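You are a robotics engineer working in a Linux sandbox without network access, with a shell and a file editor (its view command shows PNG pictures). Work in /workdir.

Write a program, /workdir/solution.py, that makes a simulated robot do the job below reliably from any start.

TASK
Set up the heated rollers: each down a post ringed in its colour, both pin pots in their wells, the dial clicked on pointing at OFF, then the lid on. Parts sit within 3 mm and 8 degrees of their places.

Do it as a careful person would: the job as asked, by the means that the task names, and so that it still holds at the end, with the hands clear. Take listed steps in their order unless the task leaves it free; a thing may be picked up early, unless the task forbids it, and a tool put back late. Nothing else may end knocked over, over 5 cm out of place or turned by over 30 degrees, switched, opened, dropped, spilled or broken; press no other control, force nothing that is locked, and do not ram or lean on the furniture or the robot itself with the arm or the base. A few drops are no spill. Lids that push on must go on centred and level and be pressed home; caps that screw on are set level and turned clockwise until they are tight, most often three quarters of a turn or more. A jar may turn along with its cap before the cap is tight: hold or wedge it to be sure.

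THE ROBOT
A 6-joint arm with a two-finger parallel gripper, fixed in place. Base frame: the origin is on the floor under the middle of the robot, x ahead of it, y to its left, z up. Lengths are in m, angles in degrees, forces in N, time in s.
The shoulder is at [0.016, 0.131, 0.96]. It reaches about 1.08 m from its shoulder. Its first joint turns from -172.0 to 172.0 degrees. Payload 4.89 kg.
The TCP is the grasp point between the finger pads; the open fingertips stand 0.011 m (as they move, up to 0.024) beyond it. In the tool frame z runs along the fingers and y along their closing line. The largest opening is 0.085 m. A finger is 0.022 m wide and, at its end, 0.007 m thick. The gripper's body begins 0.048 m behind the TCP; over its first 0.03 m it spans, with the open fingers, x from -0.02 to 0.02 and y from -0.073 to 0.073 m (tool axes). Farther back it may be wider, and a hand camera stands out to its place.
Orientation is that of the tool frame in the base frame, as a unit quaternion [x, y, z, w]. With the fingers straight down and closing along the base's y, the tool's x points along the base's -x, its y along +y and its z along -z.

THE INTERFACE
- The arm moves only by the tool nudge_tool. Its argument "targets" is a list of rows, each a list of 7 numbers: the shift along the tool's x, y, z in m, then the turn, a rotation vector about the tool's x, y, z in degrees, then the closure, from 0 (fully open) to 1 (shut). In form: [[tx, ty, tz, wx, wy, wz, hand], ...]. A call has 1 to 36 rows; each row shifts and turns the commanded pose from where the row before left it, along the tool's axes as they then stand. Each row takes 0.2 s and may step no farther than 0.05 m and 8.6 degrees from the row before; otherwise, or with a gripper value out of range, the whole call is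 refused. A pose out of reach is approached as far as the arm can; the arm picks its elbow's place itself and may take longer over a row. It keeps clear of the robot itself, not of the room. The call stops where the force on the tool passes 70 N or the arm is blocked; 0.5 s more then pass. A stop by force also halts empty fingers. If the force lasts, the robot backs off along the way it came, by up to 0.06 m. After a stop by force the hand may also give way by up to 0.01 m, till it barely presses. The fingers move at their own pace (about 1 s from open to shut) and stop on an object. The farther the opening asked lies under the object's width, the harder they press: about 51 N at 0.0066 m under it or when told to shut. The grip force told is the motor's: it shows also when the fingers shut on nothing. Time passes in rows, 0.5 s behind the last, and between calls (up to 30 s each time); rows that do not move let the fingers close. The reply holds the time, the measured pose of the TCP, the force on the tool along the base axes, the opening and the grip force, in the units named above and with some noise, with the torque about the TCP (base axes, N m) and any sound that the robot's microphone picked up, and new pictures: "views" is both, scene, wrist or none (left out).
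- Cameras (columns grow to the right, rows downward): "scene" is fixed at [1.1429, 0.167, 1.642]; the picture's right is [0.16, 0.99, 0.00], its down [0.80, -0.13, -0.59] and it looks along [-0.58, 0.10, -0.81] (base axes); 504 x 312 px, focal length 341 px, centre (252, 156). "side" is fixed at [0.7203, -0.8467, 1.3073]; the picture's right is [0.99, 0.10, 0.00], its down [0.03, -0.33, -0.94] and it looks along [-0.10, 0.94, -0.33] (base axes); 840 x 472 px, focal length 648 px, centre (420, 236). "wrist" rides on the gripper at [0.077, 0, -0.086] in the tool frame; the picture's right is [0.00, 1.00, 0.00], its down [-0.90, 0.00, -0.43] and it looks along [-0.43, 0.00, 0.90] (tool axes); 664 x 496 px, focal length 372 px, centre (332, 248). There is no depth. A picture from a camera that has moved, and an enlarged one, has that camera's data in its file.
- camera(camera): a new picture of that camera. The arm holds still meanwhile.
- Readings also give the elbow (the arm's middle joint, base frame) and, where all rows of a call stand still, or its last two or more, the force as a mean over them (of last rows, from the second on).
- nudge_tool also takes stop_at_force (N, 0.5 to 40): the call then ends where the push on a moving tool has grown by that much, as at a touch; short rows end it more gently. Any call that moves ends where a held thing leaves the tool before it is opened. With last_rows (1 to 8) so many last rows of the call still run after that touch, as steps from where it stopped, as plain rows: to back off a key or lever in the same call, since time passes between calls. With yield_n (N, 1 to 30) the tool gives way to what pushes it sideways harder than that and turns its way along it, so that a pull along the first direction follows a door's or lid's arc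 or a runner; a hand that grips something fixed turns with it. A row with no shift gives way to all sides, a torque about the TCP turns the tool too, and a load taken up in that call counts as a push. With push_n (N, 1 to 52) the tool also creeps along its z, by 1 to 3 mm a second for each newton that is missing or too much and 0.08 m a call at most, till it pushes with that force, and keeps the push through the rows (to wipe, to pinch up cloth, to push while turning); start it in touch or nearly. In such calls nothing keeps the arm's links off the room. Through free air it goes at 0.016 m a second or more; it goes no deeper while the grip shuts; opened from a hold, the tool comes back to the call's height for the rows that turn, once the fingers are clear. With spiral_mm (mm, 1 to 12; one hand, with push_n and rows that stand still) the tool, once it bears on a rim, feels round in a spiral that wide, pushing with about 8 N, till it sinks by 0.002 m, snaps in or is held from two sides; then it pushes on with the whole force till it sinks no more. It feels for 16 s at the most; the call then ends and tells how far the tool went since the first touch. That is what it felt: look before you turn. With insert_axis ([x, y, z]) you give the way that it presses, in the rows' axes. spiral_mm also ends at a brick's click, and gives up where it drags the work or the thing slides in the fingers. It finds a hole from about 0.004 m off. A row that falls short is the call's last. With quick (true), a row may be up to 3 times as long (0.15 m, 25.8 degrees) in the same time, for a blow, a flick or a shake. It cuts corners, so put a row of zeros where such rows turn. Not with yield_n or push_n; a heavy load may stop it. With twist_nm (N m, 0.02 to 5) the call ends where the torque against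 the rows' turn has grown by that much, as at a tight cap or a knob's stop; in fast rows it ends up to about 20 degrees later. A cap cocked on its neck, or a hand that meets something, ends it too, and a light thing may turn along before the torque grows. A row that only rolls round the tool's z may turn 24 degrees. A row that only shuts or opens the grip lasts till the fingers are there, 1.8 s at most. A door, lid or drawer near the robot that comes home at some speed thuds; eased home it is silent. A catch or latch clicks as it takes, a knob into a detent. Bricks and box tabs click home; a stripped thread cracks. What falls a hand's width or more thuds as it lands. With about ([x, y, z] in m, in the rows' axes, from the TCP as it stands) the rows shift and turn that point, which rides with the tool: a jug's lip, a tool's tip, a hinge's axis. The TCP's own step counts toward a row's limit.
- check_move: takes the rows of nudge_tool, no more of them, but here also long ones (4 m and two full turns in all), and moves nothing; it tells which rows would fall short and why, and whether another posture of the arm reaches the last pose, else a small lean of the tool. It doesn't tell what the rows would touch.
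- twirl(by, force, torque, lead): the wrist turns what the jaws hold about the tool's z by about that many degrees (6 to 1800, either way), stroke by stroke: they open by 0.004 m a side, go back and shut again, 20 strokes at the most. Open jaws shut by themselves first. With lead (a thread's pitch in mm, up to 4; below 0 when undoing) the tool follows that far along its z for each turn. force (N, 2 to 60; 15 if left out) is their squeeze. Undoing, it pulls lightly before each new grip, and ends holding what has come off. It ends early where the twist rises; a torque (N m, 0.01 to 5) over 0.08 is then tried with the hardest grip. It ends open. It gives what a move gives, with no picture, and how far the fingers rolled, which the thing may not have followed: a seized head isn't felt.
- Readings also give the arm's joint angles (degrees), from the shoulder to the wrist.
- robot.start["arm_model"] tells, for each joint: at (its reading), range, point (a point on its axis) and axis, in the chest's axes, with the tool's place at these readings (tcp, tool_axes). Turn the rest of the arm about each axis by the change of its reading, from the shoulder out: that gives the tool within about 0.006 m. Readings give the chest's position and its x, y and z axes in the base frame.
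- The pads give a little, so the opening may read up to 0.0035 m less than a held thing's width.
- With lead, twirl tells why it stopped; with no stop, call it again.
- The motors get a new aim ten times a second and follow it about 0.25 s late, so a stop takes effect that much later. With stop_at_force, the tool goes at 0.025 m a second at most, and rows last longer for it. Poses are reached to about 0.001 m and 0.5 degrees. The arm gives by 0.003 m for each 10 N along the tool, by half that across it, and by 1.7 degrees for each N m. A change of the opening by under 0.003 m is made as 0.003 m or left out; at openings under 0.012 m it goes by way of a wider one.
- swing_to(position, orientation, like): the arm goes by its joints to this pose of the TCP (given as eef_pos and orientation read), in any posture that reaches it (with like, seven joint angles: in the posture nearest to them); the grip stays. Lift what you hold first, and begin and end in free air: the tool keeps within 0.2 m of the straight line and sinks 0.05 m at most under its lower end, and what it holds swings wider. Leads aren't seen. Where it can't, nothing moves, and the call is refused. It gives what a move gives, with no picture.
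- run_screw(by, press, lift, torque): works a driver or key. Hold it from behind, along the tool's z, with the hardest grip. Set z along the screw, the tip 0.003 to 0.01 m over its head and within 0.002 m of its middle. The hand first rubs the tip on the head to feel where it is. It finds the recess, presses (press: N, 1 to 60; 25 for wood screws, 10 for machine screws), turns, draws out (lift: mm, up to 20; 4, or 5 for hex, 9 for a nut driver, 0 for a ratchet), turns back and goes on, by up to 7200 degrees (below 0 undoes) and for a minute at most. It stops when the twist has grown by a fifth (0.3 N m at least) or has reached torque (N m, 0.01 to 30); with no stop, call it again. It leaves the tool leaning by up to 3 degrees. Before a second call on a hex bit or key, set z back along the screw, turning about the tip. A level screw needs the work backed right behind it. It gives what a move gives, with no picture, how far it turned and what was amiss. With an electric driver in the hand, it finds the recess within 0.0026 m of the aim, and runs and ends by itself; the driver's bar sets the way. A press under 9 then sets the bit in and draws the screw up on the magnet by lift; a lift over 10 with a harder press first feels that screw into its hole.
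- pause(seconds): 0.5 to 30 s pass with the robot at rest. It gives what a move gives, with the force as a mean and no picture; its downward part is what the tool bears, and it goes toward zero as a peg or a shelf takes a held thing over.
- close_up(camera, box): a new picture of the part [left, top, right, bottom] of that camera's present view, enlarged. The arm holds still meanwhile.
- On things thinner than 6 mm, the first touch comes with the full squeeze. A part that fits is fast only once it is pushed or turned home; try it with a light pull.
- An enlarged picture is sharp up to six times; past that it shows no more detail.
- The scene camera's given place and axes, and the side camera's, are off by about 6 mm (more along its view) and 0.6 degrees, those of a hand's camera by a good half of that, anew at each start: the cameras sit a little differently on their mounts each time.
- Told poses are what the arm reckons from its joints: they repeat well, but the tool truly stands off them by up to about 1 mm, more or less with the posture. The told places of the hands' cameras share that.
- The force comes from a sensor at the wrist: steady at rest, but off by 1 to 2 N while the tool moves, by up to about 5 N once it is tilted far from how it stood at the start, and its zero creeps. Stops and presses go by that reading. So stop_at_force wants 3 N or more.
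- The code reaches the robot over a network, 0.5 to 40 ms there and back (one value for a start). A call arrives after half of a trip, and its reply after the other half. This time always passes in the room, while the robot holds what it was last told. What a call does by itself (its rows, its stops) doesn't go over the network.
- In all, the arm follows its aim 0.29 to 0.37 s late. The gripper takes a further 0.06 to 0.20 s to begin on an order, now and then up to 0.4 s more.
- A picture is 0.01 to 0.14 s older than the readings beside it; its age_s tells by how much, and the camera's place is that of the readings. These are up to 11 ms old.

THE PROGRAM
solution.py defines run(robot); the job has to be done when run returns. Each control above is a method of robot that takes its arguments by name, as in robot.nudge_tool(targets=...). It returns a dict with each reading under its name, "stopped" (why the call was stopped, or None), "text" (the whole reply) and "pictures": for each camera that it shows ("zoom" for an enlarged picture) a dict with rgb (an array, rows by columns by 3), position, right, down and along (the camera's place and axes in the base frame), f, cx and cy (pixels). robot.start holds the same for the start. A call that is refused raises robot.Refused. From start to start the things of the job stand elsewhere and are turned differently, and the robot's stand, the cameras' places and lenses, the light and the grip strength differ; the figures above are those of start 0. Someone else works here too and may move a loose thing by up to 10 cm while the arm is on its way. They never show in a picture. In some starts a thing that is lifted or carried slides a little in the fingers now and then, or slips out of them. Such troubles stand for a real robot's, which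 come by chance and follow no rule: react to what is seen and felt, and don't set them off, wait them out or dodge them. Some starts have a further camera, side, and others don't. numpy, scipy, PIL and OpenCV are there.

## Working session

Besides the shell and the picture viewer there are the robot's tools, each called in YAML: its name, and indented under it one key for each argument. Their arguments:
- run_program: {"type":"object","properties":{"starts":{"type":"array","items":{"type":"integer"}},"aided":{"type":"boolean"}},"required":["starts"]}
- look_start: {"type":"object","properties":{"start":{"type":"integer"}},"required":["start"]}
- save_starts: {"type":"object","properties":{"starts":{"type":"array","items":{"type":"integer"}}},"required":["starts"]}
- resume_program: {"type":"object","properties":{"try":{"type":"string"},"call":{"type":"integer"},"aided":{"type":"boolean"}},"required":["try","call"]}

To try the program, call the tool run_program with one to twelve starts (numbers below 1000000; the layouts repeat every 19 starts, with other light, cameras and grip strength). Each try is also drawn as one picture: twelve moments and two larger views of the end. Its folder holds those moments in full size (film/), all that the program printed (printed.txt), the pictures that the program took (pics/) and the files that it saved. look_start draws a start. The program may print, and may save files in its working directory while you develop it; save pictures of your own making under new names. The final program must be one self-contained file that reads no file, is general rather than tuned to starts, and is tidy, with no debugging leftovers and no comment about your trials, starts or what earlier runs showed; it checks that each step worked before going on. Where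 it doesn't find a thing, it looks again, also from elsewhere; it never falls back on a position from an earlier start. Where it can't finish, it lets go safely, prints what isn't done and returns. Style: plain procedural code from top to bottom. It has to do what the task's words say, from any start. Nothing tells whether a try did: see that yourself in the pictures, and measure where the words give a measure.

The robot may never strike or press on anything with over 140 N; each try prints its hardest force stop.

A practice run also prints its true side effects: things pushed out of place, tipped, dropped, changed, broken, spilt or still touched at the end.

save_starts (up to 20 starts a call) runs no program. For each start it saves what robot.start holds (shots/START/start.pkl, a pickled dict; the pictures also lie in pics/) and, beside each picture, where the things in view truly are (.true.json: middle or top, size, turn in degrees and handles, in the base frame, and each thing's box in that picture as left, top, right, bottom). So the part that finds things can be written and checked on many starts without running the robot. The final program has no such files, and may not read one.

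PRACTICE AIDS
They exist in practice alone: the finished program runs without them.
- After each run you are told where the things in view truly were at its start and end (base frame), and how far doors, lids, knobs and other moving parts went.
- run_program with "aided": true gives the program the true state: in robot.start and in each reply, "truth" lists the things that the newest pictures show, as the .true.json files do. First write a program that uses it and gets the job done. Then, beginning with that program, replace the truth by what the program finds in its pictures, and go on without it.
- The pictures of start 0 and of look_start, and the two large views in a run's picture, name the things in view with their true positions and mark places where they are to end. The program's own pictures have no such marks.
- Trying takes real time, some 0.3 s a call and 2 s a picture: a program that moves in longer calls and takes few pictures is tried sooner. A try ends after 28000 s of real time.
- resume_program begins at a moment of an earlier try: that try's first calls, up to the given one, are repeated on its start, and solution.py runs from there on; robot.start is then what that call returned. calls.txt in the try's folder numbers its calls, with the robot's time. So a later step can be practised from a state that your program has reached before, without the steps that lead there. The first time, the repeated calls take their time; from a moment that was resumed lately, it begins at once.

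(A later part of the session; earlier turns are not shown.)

```bash
cd /workdir && ls && wc -l parts/*.py && cat parts/a_head.py parts/b_arm.py
```

```text
__pycache__
all_truth.txt
build.sh
cases.json
dev.py
ed.py
fit0.py
lib0.py
mont.py
parts
parts_v008
pics
runs
shots
solution.py
start0
t1.py
t10.py
t11.py
t12.py
t13.py
t14.py
t15.py
t16.py
t17.py
t2.py
t3.py
t4.py
t5.py
t6.py
t7.py
t8.py
t9.py
tab.py
v
vis0.py
x0.npy
  119 parts/a_head.py
   97 parts/b_arm.py
  161 parts/c_pic.py
   82 parts/d_case.py
   96 parts/e_find.py
  108 parts/f_plan.py
  374 parts/g_do.py
   34 parts/z_state.py
 1071 total
"""Set up the heated rollers: rollers on their posts, pin pots in their wells, dial on, lid on.

The hand camera is calibrated on the coloured rings of the case.  Each part is then found,
measured from close by, gripped, looked at in the hand, lowered by touch and checked in its place.
"""
from types import SimpleNamespace

import cv2
import numpy as np
from scipy.spatial.transform import Rotation

UP = np.array([0.0, 0.0, 1.0])
CAMERA = np.array([0.077, 0.0, -0.086])      # the hand camera's place in the tool frame
OPEN = 0.085
TIP = 0.0235                                 # how far the nearly shut fingertips stand beyond the TCP

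# The case, in the frame of its deck: x toward the dial, y toward the pink row, z up.
PITCH = 0.052
PLACES = {"pink": [(i * PITCH, PITCH) for i in (-1.5, -0.5, 0.5, 1.5)],
          "teal": [(i * PITCH, 0.0) for i in (-1.5, -0.5, 0.5, 1.5)],
          "yellow": [(i * PITCH, -PITCH) for i in (-0.5, 0.5)],
          "pot": [(i * PITCH, -PITCH) for i in (-1.5, 1.5)],
          "dial": [(0.146, -0.040)],
          "lid": [(0.0, 0.0)]}
ROLLERS = ("pink", "teal", "yellow")
PANEL_Z = -0.008
BOARD_Z = -0.0415

# The parts.  A part's frame has its origin in the middle of its top, z up, x along slot, arrow or handle.
WIDTH = {"pink": 0.036, "teal": 0.030, "yellow": 0.024, "pot": 0.030, "dial": 0.030, "lid": 0.014}
HEIGHT = {"pink": 0.062, "teal": 0.062, "yellow": 0.062, "pot": 0.045, "dial": 0.017, "lid": 0.098}
PAINT = {"pink": (185, 103, 133), "teal": (44, 130, 135), "yellow": (182, 156, 55), "pot": (165, 165, 178),
         "dial": (190, 190, 194), "lid": (66, 53, 74), "deck": (170, 170, 170)}
GRIP_DEPTH = {"pink": 0.026, "teal": 0.026, "yellow": 0.026, "pot": 0.022, "dial": 0.013, "lid": 0.016}
SEAT_Z = {"pink": 0.0, "teal": 0.0, "yellow": 0.0, "pot": 0.0, "dial": PANEL_Z + 0.001, "lid": PANEL_Z}
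ENTRY_Z = {"pink": 0.048, "teal": 0.048, "yellow": 0.048, "pot": 0.011, "dial": 0.003, "lid": 0.0}
TINT_SPREAD = {"pink": 0.14, "teal": 0.45, "yellow": 0.35, "pot": 0.07, "dial": 0.08, "lid": 0.13}


# ---------------------------------------------------------------- geometry

def turn(vector):
    """Rotation matrix of a rotation vector in radians."""
    return cv2.Rodrigues(np.asarray(vector, float))[0]


def spin(degrees):
    return turn(UP * np.radians(degrees))


def turn_of(R):
    return Rotation.from_matrix(R).as_rotvec()


def unit(v):
    return v / (np.linalg.norm(v, axis=-1, keepdims=True) + 1e-12)


def heading(v):
    return np.degrees(np.arctan2(v[1], v[0]))


def wrap(angle, period=360.0):
    return (angle + period / 2) % period - period / 2


def slant(R):
    """Degrees by which a part's axis is off the vertical."""
    return np.degrees(np.arccos(np.clip(R[2, 2], -1, 1)))


def facing(yaw, lean=0.0):
    """Tool axes: fingers down, camera looking toward yaw, fingertips swung back by lean."""
    return spin(yaw) @ np.diag([-1.0, 1.0, -1.0]) @ turn([0, np.radians(lean), 0])


def part(kind, p, R):
    return SimpleNamespace(kind=kind, p=p, R=R)


def middle(thing):
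    return thing.p - thing.R[:, 2] * HEIGHT[thing.kind] / 2


def angle_between(one, other):
    return np.degrees(np.linalg.norm(turn_of(one.R @ other.R.T)))


def seated(S, kind, place, yaw=0.0):
    """A part as it sits in its place."""
    return part(kind, on_case(S, *place, SEAT_Z[kind] + HEIGHT[kind]), spin(S.yaw + yaw))


def on_case(S, x, y, z=0.0):
    return S.deck + spin(S.yaw) @ [x, y, z]


def in_case(S, points):
    return (np.asarray(points) - S.deck) @ spin(S.yaw)


def circle(radius, z=0.0, count=48):
    angles = np.linspace(0, 2 * np.pi, count, endpoint=False)
    return np.c_[radius * np.cos(angles), radius * np.sin(angles), np.full(count, z)]


def oblong(length, width, z=0.0, corner=0.0):
    """Outline of a rectangle with rounded corners."""
    return np.vstack([circle(corner, z, 12) + [x * (length / 2 - corner), y * (width / 2 - corner), 0]
                      for x in (-1, 1) for y in (-1, 1)])


def plane(centre, yaw, half, cell):
    """A level square grid of points; its rows run along yaw."""
    ticks = np.arange(-round(half / cell), round(half / cell) + 1) * cell
    x, y = np.meshgrid(ticks, ticks)
    return centre + np.dstack([x, y, 0 * x]) @ spin(yaw).T


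# ---------------------------------------------------------------- the arm

def chain(S, angles):
    """Points and axes of the joints, and the tool's pose, at these joint angles."""
    model = S.robot.start["arm_model"]
    R, shift = np.array(S.robot.start["chest axes"]).T, np.array(S.robot.start["chest position"])
    points, axes = [], []
    for angle, at, point, axis in zip(angles, model["at"], model["point"], model["axis"]):
        points.append(R @ point + shift)
        axes.append(R @ axis)
        R = R @ turn(np.multiply(axis, np.radians(angle - at)))
        shift = points[-1] - R @ point
    return np.array(points), np.array(axes), R @ model["tcp"] + shift, R @ np.array(model["tool_axes"]).T


def split_turn(S, p, R):
    """An orientation as the swing of the fingers from straight down, and a yaw within the wrist's range."""
    axis = np.cross(-UP, R[:, 2])
    swing = axis / (np.linalg.norm(axis) + 1e-12) * np.arccos(np.clip(-R[2, 2], -1, 1))
    out = p - 0.24 * R[:, 2] - S.base
    azimuth = heading(out) - np.degrees(np.arcsin(min(1.0, 0.133 / np.hypot(*out[:2]))))
    return swing, azimuth + wrap(heading(-(turn(-swing) @ R)[:, 0]) - azimuth), azimuth


def posture(S, p, R):
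    """The joints' points with the tool at this pose, or None if it is out of comfortable reach."""
    _, yaw, azimuth = split_turn(S, p, R)
    low, high = np.array(S.robot.start["arm_model"]["range"]).T
    angles = np.array([azimuth, 30.0, 0.0, 70.0, 100.0, 90.0, azimuth - yaw])
    for _ in range(25):
        points, axes, tcp, tool = chain(S, angles)
        miss = np.r_[p - tcp, 0.2 * turn_of(R @ tool.T)]
        if np.linalg.norm(miss) < 0.001:
            inside = (np.minimum(angles - low, high - angles) > 12) | (low == high)
            return points if inside.all() and 20 < angles[5] < 160 else None
        J = np.vstack([np.cross(axes, tcp - points).T, 0.2 * axes.T])
        step = np.degrees(J.T @ np.linalg.solve(J @ J.T + 1e-5 * np.eye(6), miss))
        angles = angles + step * min(1.0, 25 / np.abs(step).max())
    return None


def note(S, reply):
    S.reply = reply
    S.clicked = S.clicked or any(sound in str(reply.get("heard")) for sound in ("snap", "click"))
    S.p, S.R = np.array(reply["eef_pos"]), Rotation.from_quat(reply["orientation"]).as_matrix()
    return reply["stopped"]


def nudge(S, rows, **options):
    """Run rows of six numbers with the present grip; tell why they were stopped, if they were."""
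    S.drop = getattr(S, "drop", 0) - 1  # DEV
    if S.drop == 0:  # DEV
        at = int(np.random.default_rng(int(S.reply["time"] * 10)).uniform(0, 1) * len(rows))  # DEV
        note(S, S.robot.nudge_tool(targets=[[float(v) for v in row] + [S.closure - 0.25 * (i >= at)] for i, row in enumerate(list(rows[:at + 2]) + [np.zeros(6)] * 2)][:36]))  # DEV
        print("  INDUCED DROP", at, len(rows), in_case(S, S.p).round(3)); S.closure -= 0.25  # DEV
        return "dropped"  # DEV
    for first in range(0, len(rows), 36):
        targets = [[float(v) for v in row] + [S.closure] for row in rows[first:first + 36]]
        if note(S, S.robot.nudge_tool(targets=targets, **options)):
            break
    return S.reply["stopped"]


def move(S, *poses, step=0.045, settle=1, **options):
    """Go in straight lines through the poses (p, R), turning the way that the wrist's range allows."""
    rows, p, R = [], S.p, S.R
    for goal, axes in poses:
        (swing0, yaw0, _), (swing1, yaw1, _), start = split_turn(S, p, R), split_turn(S, goal, axes), p
        angle = np.hypot(yaw1 - yaw0, np.degrees(np.linalg.norm(swing1 - swing0))) + 1e-9
        count = int(np.ceil(max(np.linalg.norm(goal - p) / step, angle / 7)))
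        for t in np.arange(1, count + 1) / count:
            p1, R1 = start + t * (goal - start), turn(swing0 + t * (swing1 - swing0)) @ facing(yaw0 + t * (yaw1 - yaw0))
            rows.append(np.r_[R.T @ (p1 - p), np.degrees(turn_of(R.T @ R1))])
            p, R = p1, R1
    return nudge(S, rows + [np.zeros(6)] * settle, **options)


def travel(S, p, R, **options):
    """Go up to the travelling height, across, and down to this pose."""
    height = max(S.safe_z, min(S.p[2], p[2]))
    lift, drop = np.r_[S.p[:2], max(S.p[2], height)], np.r_[p[:2], max(p[2], height)]
    poses = [(lift, S.R)] * int(lift[2] > S.p[2] + 0.005) + [(drop, R)] + [(p, R)] * int(drop[2] > p[2])
    return move(S, *poses, **options)


def push(S, force, **options):
    """Push along the fingers, then come back by as much as the arm gave."""
    nudge(S, [np.zeros(6)] * 12, push_n=force, **options)
    print("  push", force, options, S.p.round(4), S.reply["force"], S.reply.get("heard"), S.reply["text"].split("\n")[-1][:250])  # DEV
    move(S, (S.p + 0.0004 * max(S.reply["force"][2], 0) * UP, S.R), step=0.004)


def set_jaws(S, opening):
    S.closure = float(np.clip(1 - opening / OPEN, 0, 1))
    nudge(S, [np.zeros(6)])
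```

```bash
cd /workdir && cat parts/c_pic.py parts/d_case.py
```

```text
# ---------------------------------------------------------------- pictures

def lab_of(rgb):
    return cv2.cvtColor(np.float32(np.atleast_2d(rgb)[None] if np.ndim(rgb) < 3 else rgb) / 255, cv2.COLOR_RGB2Lab).squeeze()


def tint_of(rgb):
    """Colour without brightness: the logarithms of red over green and blue over green."""
    rgb = np.float32(rgb) + 4
    return np.log(rgb[..., ::2] / rgb[..., 1:2])


def likeness(rgb, kind):
    """From 0 to 1, how much each pixel has the colour of this kind of part."""
    off = np.linalg.norm(tint_of(rgb) - tint_of(PAINT[kind]), axis=-1) / TINT_SPREAD[kind]
    return np.nan_to_num(1 / (1 + off ** 4))


def as_view(S, picture):
    """A white-balanced picture with its camera's pose as told."""
    axes = Rotation.from_matrix(np.array([picture["right"], picture["down"], picture["along"]]).T).as_matrix()
    rgb = np.float32(picture["rgb"] / S.white)
    return SimpleNamespace(at=np.array(picture["position"]), axes=axes, f=picture["f"], rgb=rgb, lab=lab_of(rgb),
                           centre=np.array([picture["cx"], picture["cy"]]))


def remount(view, mount):
    """The view with its camera shifted and turned in its own axes."""
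    return SimpleNamespace(**{**vars(view), "at": view.at + view.axes @ mount[:3], "axes": view.axes @ turn(mount[3:])})


def cloud_of(thing):
    """Points on the main outline of a thing."""
    return thing.p + shape_of(thing.kind)[0][0] @ thing.R.T


def project(view, points):
    local = (points - view.at) @ view.axes
    return local[..., :2] / np.maximum(local[..., 2:], 1e-3) * view.f + view.centre


def sample(image, pixels):
    """The image at these pixels; NaN outside it."""
    flat = np.float32(np.clip(pixels - 0.5, -9, 9999)).reshape(len(pixels), -1, 2)
    values = cv2.remap(image, flat[..., 0], flat[..., 1], cv2.INTER_LINEAR, borderValue=(np.nan,) * 4)
    return values.reshape(pixels.shape[:-1] + image.shape[2:])


def snap(S, point=None, half=0.0):
    """A picture from the hand camera: the whole view, or enlarged to this far round a point."""
    if point is None:
        return remount(as_view(S, S.robot.camera(camera="wrist")["pictures"]["wrist"]), S.mount)
    whole = S.robot.start["pictures"]["wrist"]
    size = np.array(whole["rgb"].shape[1::-1])
    local = (S.R.T @ (point - S.p) - CAMERA) @ S.lens
    box = np.minimum(size * half * whole["f"] / np.linalg.norm(local) / size[1], size / 2)
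    middle = np.clip(local[:2] / local[2] * whole["f"] + [whole["cx"], whole["cy"]], box, size - box)
    reply = S.robot.close_up(camera="wrist", box=[int(round(v)) for v in np.r_[middle - box, middle + box]])
    return remount(as_view(S, reply["pictures"]["zoom"]), S.mount)


def look_at(S, target, distance, yaw, lean=15.0):
    """Bring the hand camera to see a point, as nearly with this yaw, lean and line of sight as the reach allows."""
    outward = unit((target - S.base) * [1, 1, 0])
    for slope in np.arange(0, 0.9, 0.1):
        for turned in (0, 25, -25, 50, -50):
            R = facing(yaw + turned, lean)
            R = turn(np.cross(outward, UP) * slope) @ R
            p = target - distance * (R @ [-0.26, 0, 0.966]) - R @ CAMERA
            if posture(S, p, R) is not None:
                return not travel(S, p, R)
    return False


# ---------------------------------------------------------------- fitting shapes to edges

def shape_of(kind):
    """The convex outlines of a thing: points, the colour change at the edge, and the side they face if flat."""
    def toward(colour):
        return unit((lab_of(PAINT[colour]) - lab_of(PAINT["deck"])) * [0, 1, 1])

    if kind == "case":
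        return [(np.vstack([oblong(0.2125, 0.1572, z) for z in (0, PANEL_Z)]), np.array([0.5, -0.5, 0.5]), None)] + [
            (circle(WIDTH[colour] / 2 + 0.0028) + [*place, 0], toward(colour), UP)
            for colour in ROLLERS for place in PLACES[colour]]
    if kind == "lid":
        handle = [oblong(0.060 - cut, 0.014 - cut, z, 0.002) for cut, z in ((0.003, 0), (0, -0.002), (0, -0.018), (0.003, -0.02))]
        return [(np.vstack(handle), np.array([-0.4, 0.7, -0.7]), None),
                (np.vstack([oblong(0.222, 0.166, z) for z in (-0.02, -HEIGHT[kind])]), np.array([0.0, 1.5, -2.0]), None)]
    radius, top, foot = WIDTH[kind] / 2, *((0.0012, 0.0) if kind == "dial" else (0.0008, 0.0008))
    body = np.vstack([circle(radius - top, 0), circle(radius, -top), circle(radius, foot - HEIGHT[kind])])
    if kind == "pot":
        return [(body, None, None)]
    if kind == "dial":
        return [(body, None, None), (np.array([[0, -0.0035, 0], [0, 0.0035, 0], [0.0133, 0, 0]]), np.array([-0.5, 0.7, 0]), UP)]
    return [(body, toward(kind), None), (oblong(0.016, 0.007), -np.array([1.0, 0, 0]), UP)]


def trace(view, cloud, weights, reach, count):
    """Points round the silhouette of a convex cloud, the nearest real edges, their normals and their strengths."""
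    pixels = project(view, cloud)
    order = cv2.convexHull(np.float32(pixels), returnPoints=False)[:, 0]
    sides = pixels[np.roll(order, -1)] - pixels[order]
    lengths = np.linalg.norm(sides, axis=1)
    along = (np.arange(count) + 0.5) / count * lengths.sum()
    k = np.searchsorted(np.cumsum(lengths), along)
    share = ((np.cumsum(lengths)[k] - along) / lengths[k])[:, None]
    points = share * cloud[order[k]] + (1 - share) * cloud[np.roll(order, -1)[k]]
    normals = unit(sides[k][:, ::-1] * [1, -1])
    scale = view.f / np.linalg.norm(points - view.at, axis=1)
    span = int(reach * scale.mean() * 2) + 5
    lines = project(view, points)[:, None] + normals[:, None] * np.arange(-span, span + 1)[:, None] / 2
    profile = cv2.GaussianBlur(sample(view.lab, lines), (5, 1), 0)
    change = profile[:, :-6] - profile[:, 6:]
    change = np.linalg.norm(change * [0.7, 1.5, 1.5], axis=2) if weights is None else change @ weights
    inside = ~np.isnan(change).any(1)
    change = np.nan_to_num(change)
    rows, best = np.arange(count), np.clip(change.argmax(1), 1, change.shape[1] - 2)
    left, peak, right = (change[rows, best + i] for i in (-1, 0, 1))
    offset = best + 3 - span + np.clip((left - right) / np.minimum(2 * (left - 2 * peak + right), -1e-6), -0.5, 0.5)
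    found = lines[:, span] + normals * offset[:, None] / 2
    strength = np.where(peak >= np.maximum(left, right), peak, 0.0)
    return points[inside], found[inside], (normals / scale[:, None])[inside], strength[inside]


def fit(views, kind, p, R, doubt, reaches=(0.004, 0.002, 0.001, 0.001), outlines=None):
    """Fit a thing's pose to the edges in some views.

    doubt gives the expected error of its place (m) and turn (rad) in base axes and, if it has
    twelve numbers, of the camera's mount.  The result's match is, for each outline, the share
    of it that lies on an edge.
    """
    doubt = np.r_[doubt, np.zeros(12 - len(doubt))]
    shape, x = [outline for n, outline in enumerate(shape_of(kind)) if outlines is None or n in outlines], np.zeros(12)

    def misses(x):
        R1, moved = turn(x[3:6]) @ R, [remount(view, x[6:]) for view in views]
        return np.concatenate([((project(moved[i], p + x[:3] + local @ R1.T) - found) * normals).sum(1)
                               for i, local, found, normals in seen] + [[]])

    for reach in reaches:
        p1, R1, seen, strengths, owners = p + x[:3], turn(x[3:6]) @ R, [], [[]], [[]]
        for i, view in enumerate(remount(view, x[6:]) for view in views):
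            for number, (cloud, weights, side) in enumerate(shape):
                if side is None or unit(view.at - p1) @ R1 @ side > 0.3:
                    size = np.ptp(cloud[:, :2], axis=0).min()
                    points, found, normals, strength = trace(view, p1 + cloud @ R1.T, weights, min(reach, size / 2), 64 if size < 0.1 else 200)
                    seen.append((i, (points - p1) @ R1, found, normals))
                    strengths.append(strength)
                    owners.append(np.full(len(points), number))
        strong, owners, noise = np.concatenate(strengths) > 2.5, np.concatenate(owners), max(reach / 4, 0.00025)
        for _ in range(3):
            miss = misses(x)
            J = np.array([(misses(x + 1e-3 * step) - miss) * 1e3 if step.any() else 0 * miss for step in np.diag(doubt)])
            weight = strong / (noise ** 2 + miss ** 2) / 8
            x = x - doubt * np.linalg.solve(J * weight @ J.T + np.eye(12), J @ (weight * miss) + x / (doubt + 1e-12))
    good = strong & (abs(misses(x)) < 0.0006)
    match = np.array([good[owners == n].sum() / max((owners == n).sum(), 32) for n in range(len(shape))])
    return SimpleNamespace(kind=kind, p=p + x[:3], R=turn(x[3:6]) @ R, mount=x[6:], match=match)


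# ---------------------------------------------------------------- the case

def match_case(view, centre, half, heights, yaws, cell):
    """Score, deck centre and yaw of the best match of the case's colours in a view."""
    grid = plane(np.zeros(3), 0, 0.17, cell)
    pattern = np.zeros(grid.shape, np.float32) + lab_of(PAINT["lid"])
    pattern[(abs(grid[..., 0]) < 0.106) & (abs(grid[..., 1]) < 0.079)] = lab_of(PAINT["deck"])
    for colour in ROLLERS:
        for place in PLACES[colour]:
            pattern[np.linalg.norm(grid[..., :2] - place, axis=2) < WIDTH[colour] / 2 + 0.003] = lab_of(PAINT[colour])
    rows, columns = abs(grid[:, 0, 1]) < 0.088, grid[0, :, 0] > -0.115
    pattern, corner = pattern[rows][:, columns] * np.float32([0.4, 1, 1]), grid[rows][:, columns][0, 0]
    best = (0.0, None, None)
    for z in heights:
        for yaw in yaws:
            ground = plane(np.r_[centre[:2], z], yaw, half, cell)
            image = sample(view.lab, project(view, ground))
            filler = np.random.default_rng(0).normal([50, 0, 0], 1, image.shape)
            image = np.float32(np.where(np.isnan(image), filler, image) * [0.4, 1, 1])
            _, score, _, (x, y) = cv2.minMaxLoc(cv2.matchTemplate(image, pattern, cv2.TM_CCOEFF_NORMED))
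            if score > best[0]:
                best = (score, ground[y, x] - spin(yaw) @ corner, yaw)
    return best


def find_case(S):
    """Rough pose of the case from the first pictures, or else from a sweep of the hand camera."""
    level = S.base[2] - 0.15
    for azimuth in [None] + [heading(S.p - S.base) + k for k in (0, 45, -45, 90, -90)]:
        if azimuth is None:
            views = [as_view(S, S.robot.start["pictures"][name]) for name in ("scene", "wrist")]
        else:
            look_at(S, np.r_[(S.base + spin(azimuth) @ [0.62, 0, 0])[:2], level], 0.45, azimuth)
            views = [snap(S), as_view(S, S.robot.camera(camera="scene")["pictures"]["scene"])]
        for view in views:
            score, deck, yaw = match_case(view, S.base, 1.1, [level], range(0, 360, 10), 0.005)
            if score > 0.45 and look_at(S, deck, 0.33, yaw + 90):
                score, deck, yaw = match_case(snap(S), deck, 0.3, deck[2] + np.arange(-0.06, 0.061, 0.012),
                                              yaw + np.arange(-10, 11, 2), 0.0025)
                if score > 0.6:
                    S.deck, S.yaw = deck, yaw
                    return True
    return False


def bare_outlines(S):
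    """The numbers of the case's outlines that no roller covers."""
    rings = [(kind, place) for kind in ROLLERS for place in PLACES[kind]]
    return [0] + [1 + n for n, ring in enumerate(rings) if ring not in S.filled]


def calibrate(S):
    """Fit the case's pose and the error of the camera's mount to the rings, seen from all round."""
    stations = [(0.36, 90, 25), (0.25, 90, -15), (0.2, 135, 0), (0.2, 225, 0), (0.32, 180, 5), (0.2, 45, 0), (0.32, 0, 5), (0.2, -45, 0)]
    views = [snap(S) for distance, yaw, lean in stations if look_at(S, S.deck, distance, S.yaw + yaw, lean)]
    doubt = [0.01, 0.01, 0.01, 0, 0, 0.04] + [0.004] * 3 + [0.008] * 3
    case = fit(views, "case", S.deck, spin(S.yaw), doubt, (0.012, 0.008, 0.005, 0.003, 0.002, 0.001, 0.001), bare_outlines(S))
    print("calib", len(views), case.match.round(2), np.round(case.mount[:3] * 1000, 2), np.degrees(case.mount[3:]).round(2), case.p.round(4), heading(case.R[:, 0]).round(2))  # DEV
    if len(views) < 4 or np.median(case.match) < 0.5:
        return False
    S.mount, S.deck, S.yaw = S.mount + case.mount, case.p, heading(case.R[:, 0])
    S.safe_z = S.deck[2] + 0.16
    bare = np.array([on_case(S, x * PITCH, y * PITCH) for x in (-1, 0, 1) for y in (-0.5, 0.5)])
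    colours = np.vstack([sample(view.rgb, project(remount(view, S.mount), bare)) for view in views])
    if not S.filled:
        S.white = S.white * np.nanmedian(colours / colours[:, 1:2], axis=0)
    return True


def follow_case(S):
    """Measure the case in the present view and follow a small shift of it.  False if it is not about where it was."""
    outlines = bare_outlines(S)
    case = fit([snap(S)], "case", S.deck, spin(S.yaw), [0.002, 0.002, 0, 0, 0, 0.01], (0.004, 0.002, 0.001), outlines)
    print("  case", case.match.round(1), ((case.p - S.deck) * 1000).round(1), round(wrap(heading(case.R[:, 0]) - S.yaw), 2))  # DEV
    shift = np.linalg.norm(case.p - S.deck)
    if case.match.max() < 0.3 or shift > 0.005:
        return False
    if shift > (0.0007 if (case.match > 0.6).sum() > 2 else 0.0017):
        S.deck, S.yaw = case.p, heading(case.R[:, 0])
    return True
```

```bash
cd /workdir && cat parts/e_find.py parts/f_plan.py
```

```text
# ---------------------------------------------------------------- finding the parts

def mark_yaw(view, kind, p, R):
    """Direction of a roller's slot or the dial's arrow in the part's own frame, or None if there is none."""
    grid = plane(np.zeros(3), 0, 0.0135, 0.0005)
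    lab, radius = np.nan_to_num(sample(view.lab, project(view, p + grid @ R.T))), np.linalg.norm(grid, axis=2)
    if kind == "dial":
        red = (lab[..., 1] > 12) & (radius < 0.0135)
        return heading(grid[red].mean(0)) if 60 < red.sum() < 450 else None
    face = np.median(lab[(radius > 0.009) & (radius < 0.011), 0])
    dark = np.clip(0.9 * face - lab[..., 0], 0, 0.15 * face) * (radius < 0.010)
    if np.median(lab[radius < 0.003, 0]) > 0.85 * face:
        return None
    return np.degrees(np.angle((dark * (grid[..., 0] + 1j * grid[..., 1]) ** 2).sum())) / 2


def spot_standing(view, kind, centre, half):
    """Upright round parts of one kind whose tops are about level with centre and within half of it."""
    ground = plane(centre, 0, half + 0.02, 0.001)
    pixels = project(view, ground)
    rgb, lab = sample(view.rgb, pixels), sample(view.lab, pixels)
    radius = WIDTH[kind] / 2
    distance = np.linalg.norm(plane(np.zeros(3), 0, 0.02, 0.001), axis=2)
    ring = np.float32((distance > (0.009 if kind in ROLLERS else 0)) & (distance < radius - 0.001))
    face = cv2.filter2D(likeness(cv2.GaussianBlur(rgb, (3, 3), 0), kind), -1, ring / ring.sum())
    rows, columns = np.nonzero(face[20:-20, 20:-20] > 0.55) + np.array([[20], [20]])
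    rim = np.zeros(face.shape, np.float32)
    for inner, outer in zip(circle(radius * 1000 - 2, 0, 24), circle(radius * 1000 + 2, 0, 24)):
        (x0, y0, _), (x1, y1, _) = np.round([inner, outer]).astype(int)
        step = np.nan_to_num(np.linalg.norm(lab[rows + y0, columns + x0] - lab[rows + y1, columns + x1], axis=1))
        rim[rows, columns] += np.minimum(step / 10, 1) / 24
    if kind in ROLLERS:
        light = np.nan_to_num(lab[..., 0])
        rim *= np.clip(3 - 3 * cv2.blur(light, (5, 5)) / (cv2.filter2D(light, -1, ring / ring.sum()) + 1e-3), 0, 1)
    score = cv2.GaussianBlur(rim * face, (5, 5), 0)
    things = []
    for _ in range(10):
        _, best, _, (column, row) = cv2.minMaxLoc(score)
        if best < 0.3:
            break
        cv2.circle(score, (column, row), 22, 0, -1)
        p = ground[row, column]
        yaw = 0.0 if kind == "pot" else mark_yaw(view, kind, p, np.eye(3))
        if yaw is not None:
            thing = fit([view], kind, p, spin(yaw), [0.003, 0.003, 0.006, 0, 0, 0.2 * (kind != "pot")])
            print("   cand", kind, p.round(3), round(best, 2), thing.match.round(2), thing.p.round(4)) if DEBUG else None  # DEV
            if thing.match.min() > 0.5:
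                things.append(thing)
    return things


def spot_blobs(view, kind, centre, half, known):
    """Middles and directions of patches in a part's colour and size that belong to none of the known things."""
    ground = plane(centre, 0, half, 0.001)
    mask = likeness(cv2.GaussianBlur(view.rgb, (3, 3), 0), kind)
    for thing in known:
        hull = cv2.convexHull(np.int32(project(view, cloud_of(thing))))
        cv2.fillConvexPoly(mask, hull, 0)
    mask = np.uint8(np.nan_to_num(sample(mask, project(view, ground))) > 0.5)
    mask = cv2.morphologyEx(cv2.morphologyEx(mask, cv2.MORPH_CLOSE, np.ones((3, 3))), cv2.MORPH_OPEN, np.ones((7, 7)))
    length, width = 0.060 if kind == "lid" else HEIGHT[kind], WIDTH[kind]
    blobs = []
    for contour in cv2.findContours(mask, cv2.RETR_EXTERNAL, cv2.CHAIN_APPROX_NONE)[0]:
        (column, row), sides, angle = cv2.minAreaRect(contour)
        long, short = max(sides) / 1000, min(sides) / 1000
        if 0.7 * length < long < length + 0.03 and 0.65 * width < short < width + 0.02:
            blobs.append((ground[int(row), int(column)], angle + 90 * (sides[1] > sides[0])))
    return blobs


def fit_lying(view, kind, p, yaw):
    """The best fit of a round part on its side, level or with one end raised."""
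    fits = []
    for tip in (0.0, 0.45, -0.45):
        R = spin(yaw) @ turn([0, np.pi / 2 + tip, 0])
        top = p + unit(view.at - p) * abs(tip) * 0.025 + R[:, 2] * HEIGHT[kind] / 2
        fits.append(fit([view], kind, top, R, [0.006, 0.006, 0.008, 0.2, 0.2, 0.2], (0.008, 0.004, 0.002, 0.001), [0]))
    return max(fits, key=lambda thing: thing.match[0])


def spot(S, view, floor, half):
    """All the parts that a view shows standing or lying about level with the point floor, within half of it."""
    things = [thing for kind in ROLLERS + ("pot", "dial") for thing in spot_standing(view, kind, floor + HEIGHT[kind] * UP, half)]
    for p, yaw in spot_blobs(view, "lid", floor + (HEIGHT["lid"] - 0.008) * UP, half, []):
        thing = fit([view], "lid", p + 0.008 * UP, spin(yaw), [0.006, 0.006, 0.004, 0, 0, 0.1], (0.007, 0.004, 0.002, 0.001), [0])
        print("   lid", p.round(3), thing.match.round(2), thing.p.round(4)) if DEBUG else None  # DEV
        things += [thing] * int(thing.match[0] > 0.6)
    known = things + [seated(S, *place) for place in S.filled]
    for kind in ROLLERS + ("pot",):
        for p, yaw in spot_blobs(view, kind, floor + (WIDTH[kind] / 2 - 0.004) * UP, half, known):
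            thing = fit_lying(view, kind, p, yaw)
            print("   lying", kind, p.round(3), thing.match.round(2), middle(thing).round(4), slant(thing.R).round()) if DEBUG else None  # DEV
            things += [thing] * int(thing.match[0] > 0.6)
    return things


# ---------------------------------------------------------------- room for the hand

def obstacles(S, besides):
    """Points on the tops of the case and of all known things; each stands for a column under it."""
    panel = plane(np.array([0.03, 0, 0.0]), 0, 0.15, 0.01).reshape(-1, 3)
    panel[(abs(panel[:, :2]) > [0.111, 0.081]).any(1), 2] = PANEL_Z
    posts = [oblong(0.015, 0.006, ENTRY_Z[kind])[::12] + [*place, 0] for kind in ROLLERS for place in PLACES[kind]]
    points = [S.deck + np.vstack([panel[abs(panel[:, 1]) < 0.091]] + posts) @ spin(S.yaw).T]
    for thing in S.things + [seated(S, *place) for place in S.filled]:
        if thing is not besides:
            cloud = np.vstack([circle(WIDTH[thing.kind] / 2, -z, 16) for z in np.linspace(0, HEIGHT[thing.kind], 4)])
            if thing.kind == "lid":
                cloud = plane(-0.02 * UP, 0, 0.111, 0.00925).reshape(-1, 3)
                cloud = np.vstack([cloud[abs(cloud[:, 1]) < 0.084], shape_of("lid")[0][0]])
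            points.append(thing.p + cloud @ thing.R.T)
    return np.vstack(points)


def clearance(S, p, R, opening, columns):
    """The least gap between the robot, with its tool at this pose, and the columns or the board."""
    joints = posture(S, p, R)
    if joints is None:
        return -1.0
    half = opening / 2
    fingers = [(0.006, half + 0.004, 0.017, 0.005), (0.006, half + 0.005, 0.006, 0.006), (0.005, half + 0.008, -0.008, 0.008),
               (0, half + 0.013, -0.026, 0.014), (0, half + 0.02, -0.045, 0.018), (0, 0.05, -0.068, 0.022)]
    balls = np.array([(x * i, y * j, z, r) for x, y, z, r in fingers for i in (-1, 1) for j in (-1, 1)]
                     + [(0, 0, -z, 0.042) for z in (0.09, 0.13, 0.17, 0.21)]
                     + [(0.077, y, -0.1, 0.026) for y in (-0.012, 0.012)])
    balls[:, :3] = p + balls[:, :3] @ R.T
    arm = [joints[4] + t * (joints[3] - joints[4]) for t in (0, 0.25, 0.5)] + [(joints[4] + joints[5]) / 2, joints[5], p - 0.242 * R[:, 2]]
    balls = np.vstack([balls, np.c_[arm, np.full(len(arm), 0.062)]])
    offset = balls[:, None, :3] - columns
    offset[..., 2] = np.maximum(offset[..., 2], 0)
    gaps = np.linalg.norm(offset, axis=2).min(1) - balls[:, 3]
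    above = (balls[:, 2] - balls[:, 3] - S.deck[2] - BOARD_Z)[balls[:, 3] > 0.01]
    return min(gaps.min(), above.min())


def carrying_height(S, kind, start, end):
    """How high the foot of a carried part must be for it and the hand to clear what stands along the way."""
    columns, way = obstacles(S, None), np.linspace(start, end, 40)[:, None, :2]
    beside = np.linalg.norm(way - columns[:, :2], axis=2).min(0) - (0.14 if kind == "lid" else WIDTH[kind] / 2)
    return max((columns[:, 2] - np.interp(beside, [0.03, 0.09], [0, 0.09])).max() + 0.014, S.deck[2] + 0.045)


def grip_pose(thing, yaw):
    """The tool's pose for taking an upright part from above, turned by yaw from the part's own direction."""
    R = thing.R @ facing(yaw)
    return thing.p + (GRIP_DEPTH[thing.kind] - TIP) * R[:, 2], R


def plan_pick(S, thing, place):
    """The best turn of the hand on a part, and the part's turn in its place; None if there is no room or reach."""
    kind, columns, best = thing.kind, obstacles(S, thing), (-np.inf, None)
    grips = (0, 180) if kind == "lid" else range(0, 360, 15)
    turns = {"pot": range(0, 360, 15), "dial": (90,)}.get(kind, (0, 180))

    def merit(pose, opening):
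        gap = clearance(S, *pose, opening, columns)
        _, yaw, azimuth = split_turn(S, *pose)
        return min(gap, 0.008) - 1e-5 * abs(yaw - azimuth) - (gap < 0.0005)

    there = {yaw: merit(grip_pose(seated(S, kind, place), yaw), WIDTH[kind] + 0.008) for yaw in range(0, 360, 15)}
    for grip in grips:
        here = merit(grip_pose(thing, grip), WIDTH[kind] + 0.014)
        for yaw in turns:
            best = max(best, (here + there[(grip + yaw) % 360], (grip, yaw)))
    return best[1] if best[0] > -0.5 else None


def plan_standing_up(S, thing):
    """The tool's pose for a slanted grip on a lying or far part, the part as taken, and as stood on a clear spot."""
    kind, columns, height = thing.kind, obstacles(S, thing), HEIGHT[thing.kind]
    lying = slant(thing.R) > 25
    grips = []
    for end in (1, -1) if lying and kind in ROLLERS else (1,):
        axis, centre = end * thing.R[:, 2], middle(thing) + end * thing.R[:, 2] * 0.008
        sides = [unit(UP - axis[2] * axis)] if lying else unit(np.cross(np.cross(axis, circle(1, 0, 12)), axis))
        for side in sides:
            for angle in range(15, 66, 5):
                z = -np.cos(np.radians(angle)) * axis - np.sin(np.radians(angle)) * side
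                for y in (np.cross(axis, side), np.cross(side, axis)):
                    R = np.column_stack([np.cross(y, z), y, z])
                    p = centre + z * ((0.005 if lying else 0.012) - TIP)
                    lean = np.degrees(np.arccos(-z[2]))
                    gap = clearance(S, p, R, WIDTH[kind] + 0.014, columns) if lean < 56 else -1.0
                    bulk = in_case(S, [p - 0.1 * z, p + R @ CAMERA])
                    astray = np.clip(abs(bulk[:, 1]) - abs(in_case(S, centre)[1]), 0, None).sum()
                    if gap > 0.001:
                        merit = min(gap, 0.012) - 0.2 * astray - 1e-4 * abs(lean - 30)
                        frame = np.column_stack([side, np.cross(axis, side), axis])
                        grips.append((merit, p, R, part(kind, middle(thing) + axis * height / 2, frame)))
    spots = [foot for foot in S.spots if np.linalg.norm((columns - foot)[:, :2], axis=1).min() > 0.035]
    best = (-np.inf, None)
    for merit, p, R, taken in sorted(grips, key=lambda grip: -grip[0])[:8]:
        for foot in sorted(spots, key=lambda foot: abs(in_case(S, foot)[1]))[:5]:
            for yaw in range(0, 360, 30):
                goal, carry = part(kind, foot + height * UP, spin(yaw)), spin(yaw) @ taken.R.T
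                p1, R1 = goal.p + carry @ (p - taken.p), carry @ R
                gap = clearance(S, p1, R1, WIDTH[kind] + 0.02, columns)
                astray = np.clip(in_case(S, [p1 - 0.24 * R1[:, 2], p1 + R1 @ CAMERA])[:, 1] - 0.05, 0, None).sum()
                total = merit + min(gap, 0.02) - 0.2 * astray - 0.02 * abs(in_case(S, foot)[1])
                if gap > 0.003 and total > best[0] and posture(S, p1 + 0.15 * UP, R1) is not None:
                    best = (total, (p, R, taken, goal))
    return best[1]
```

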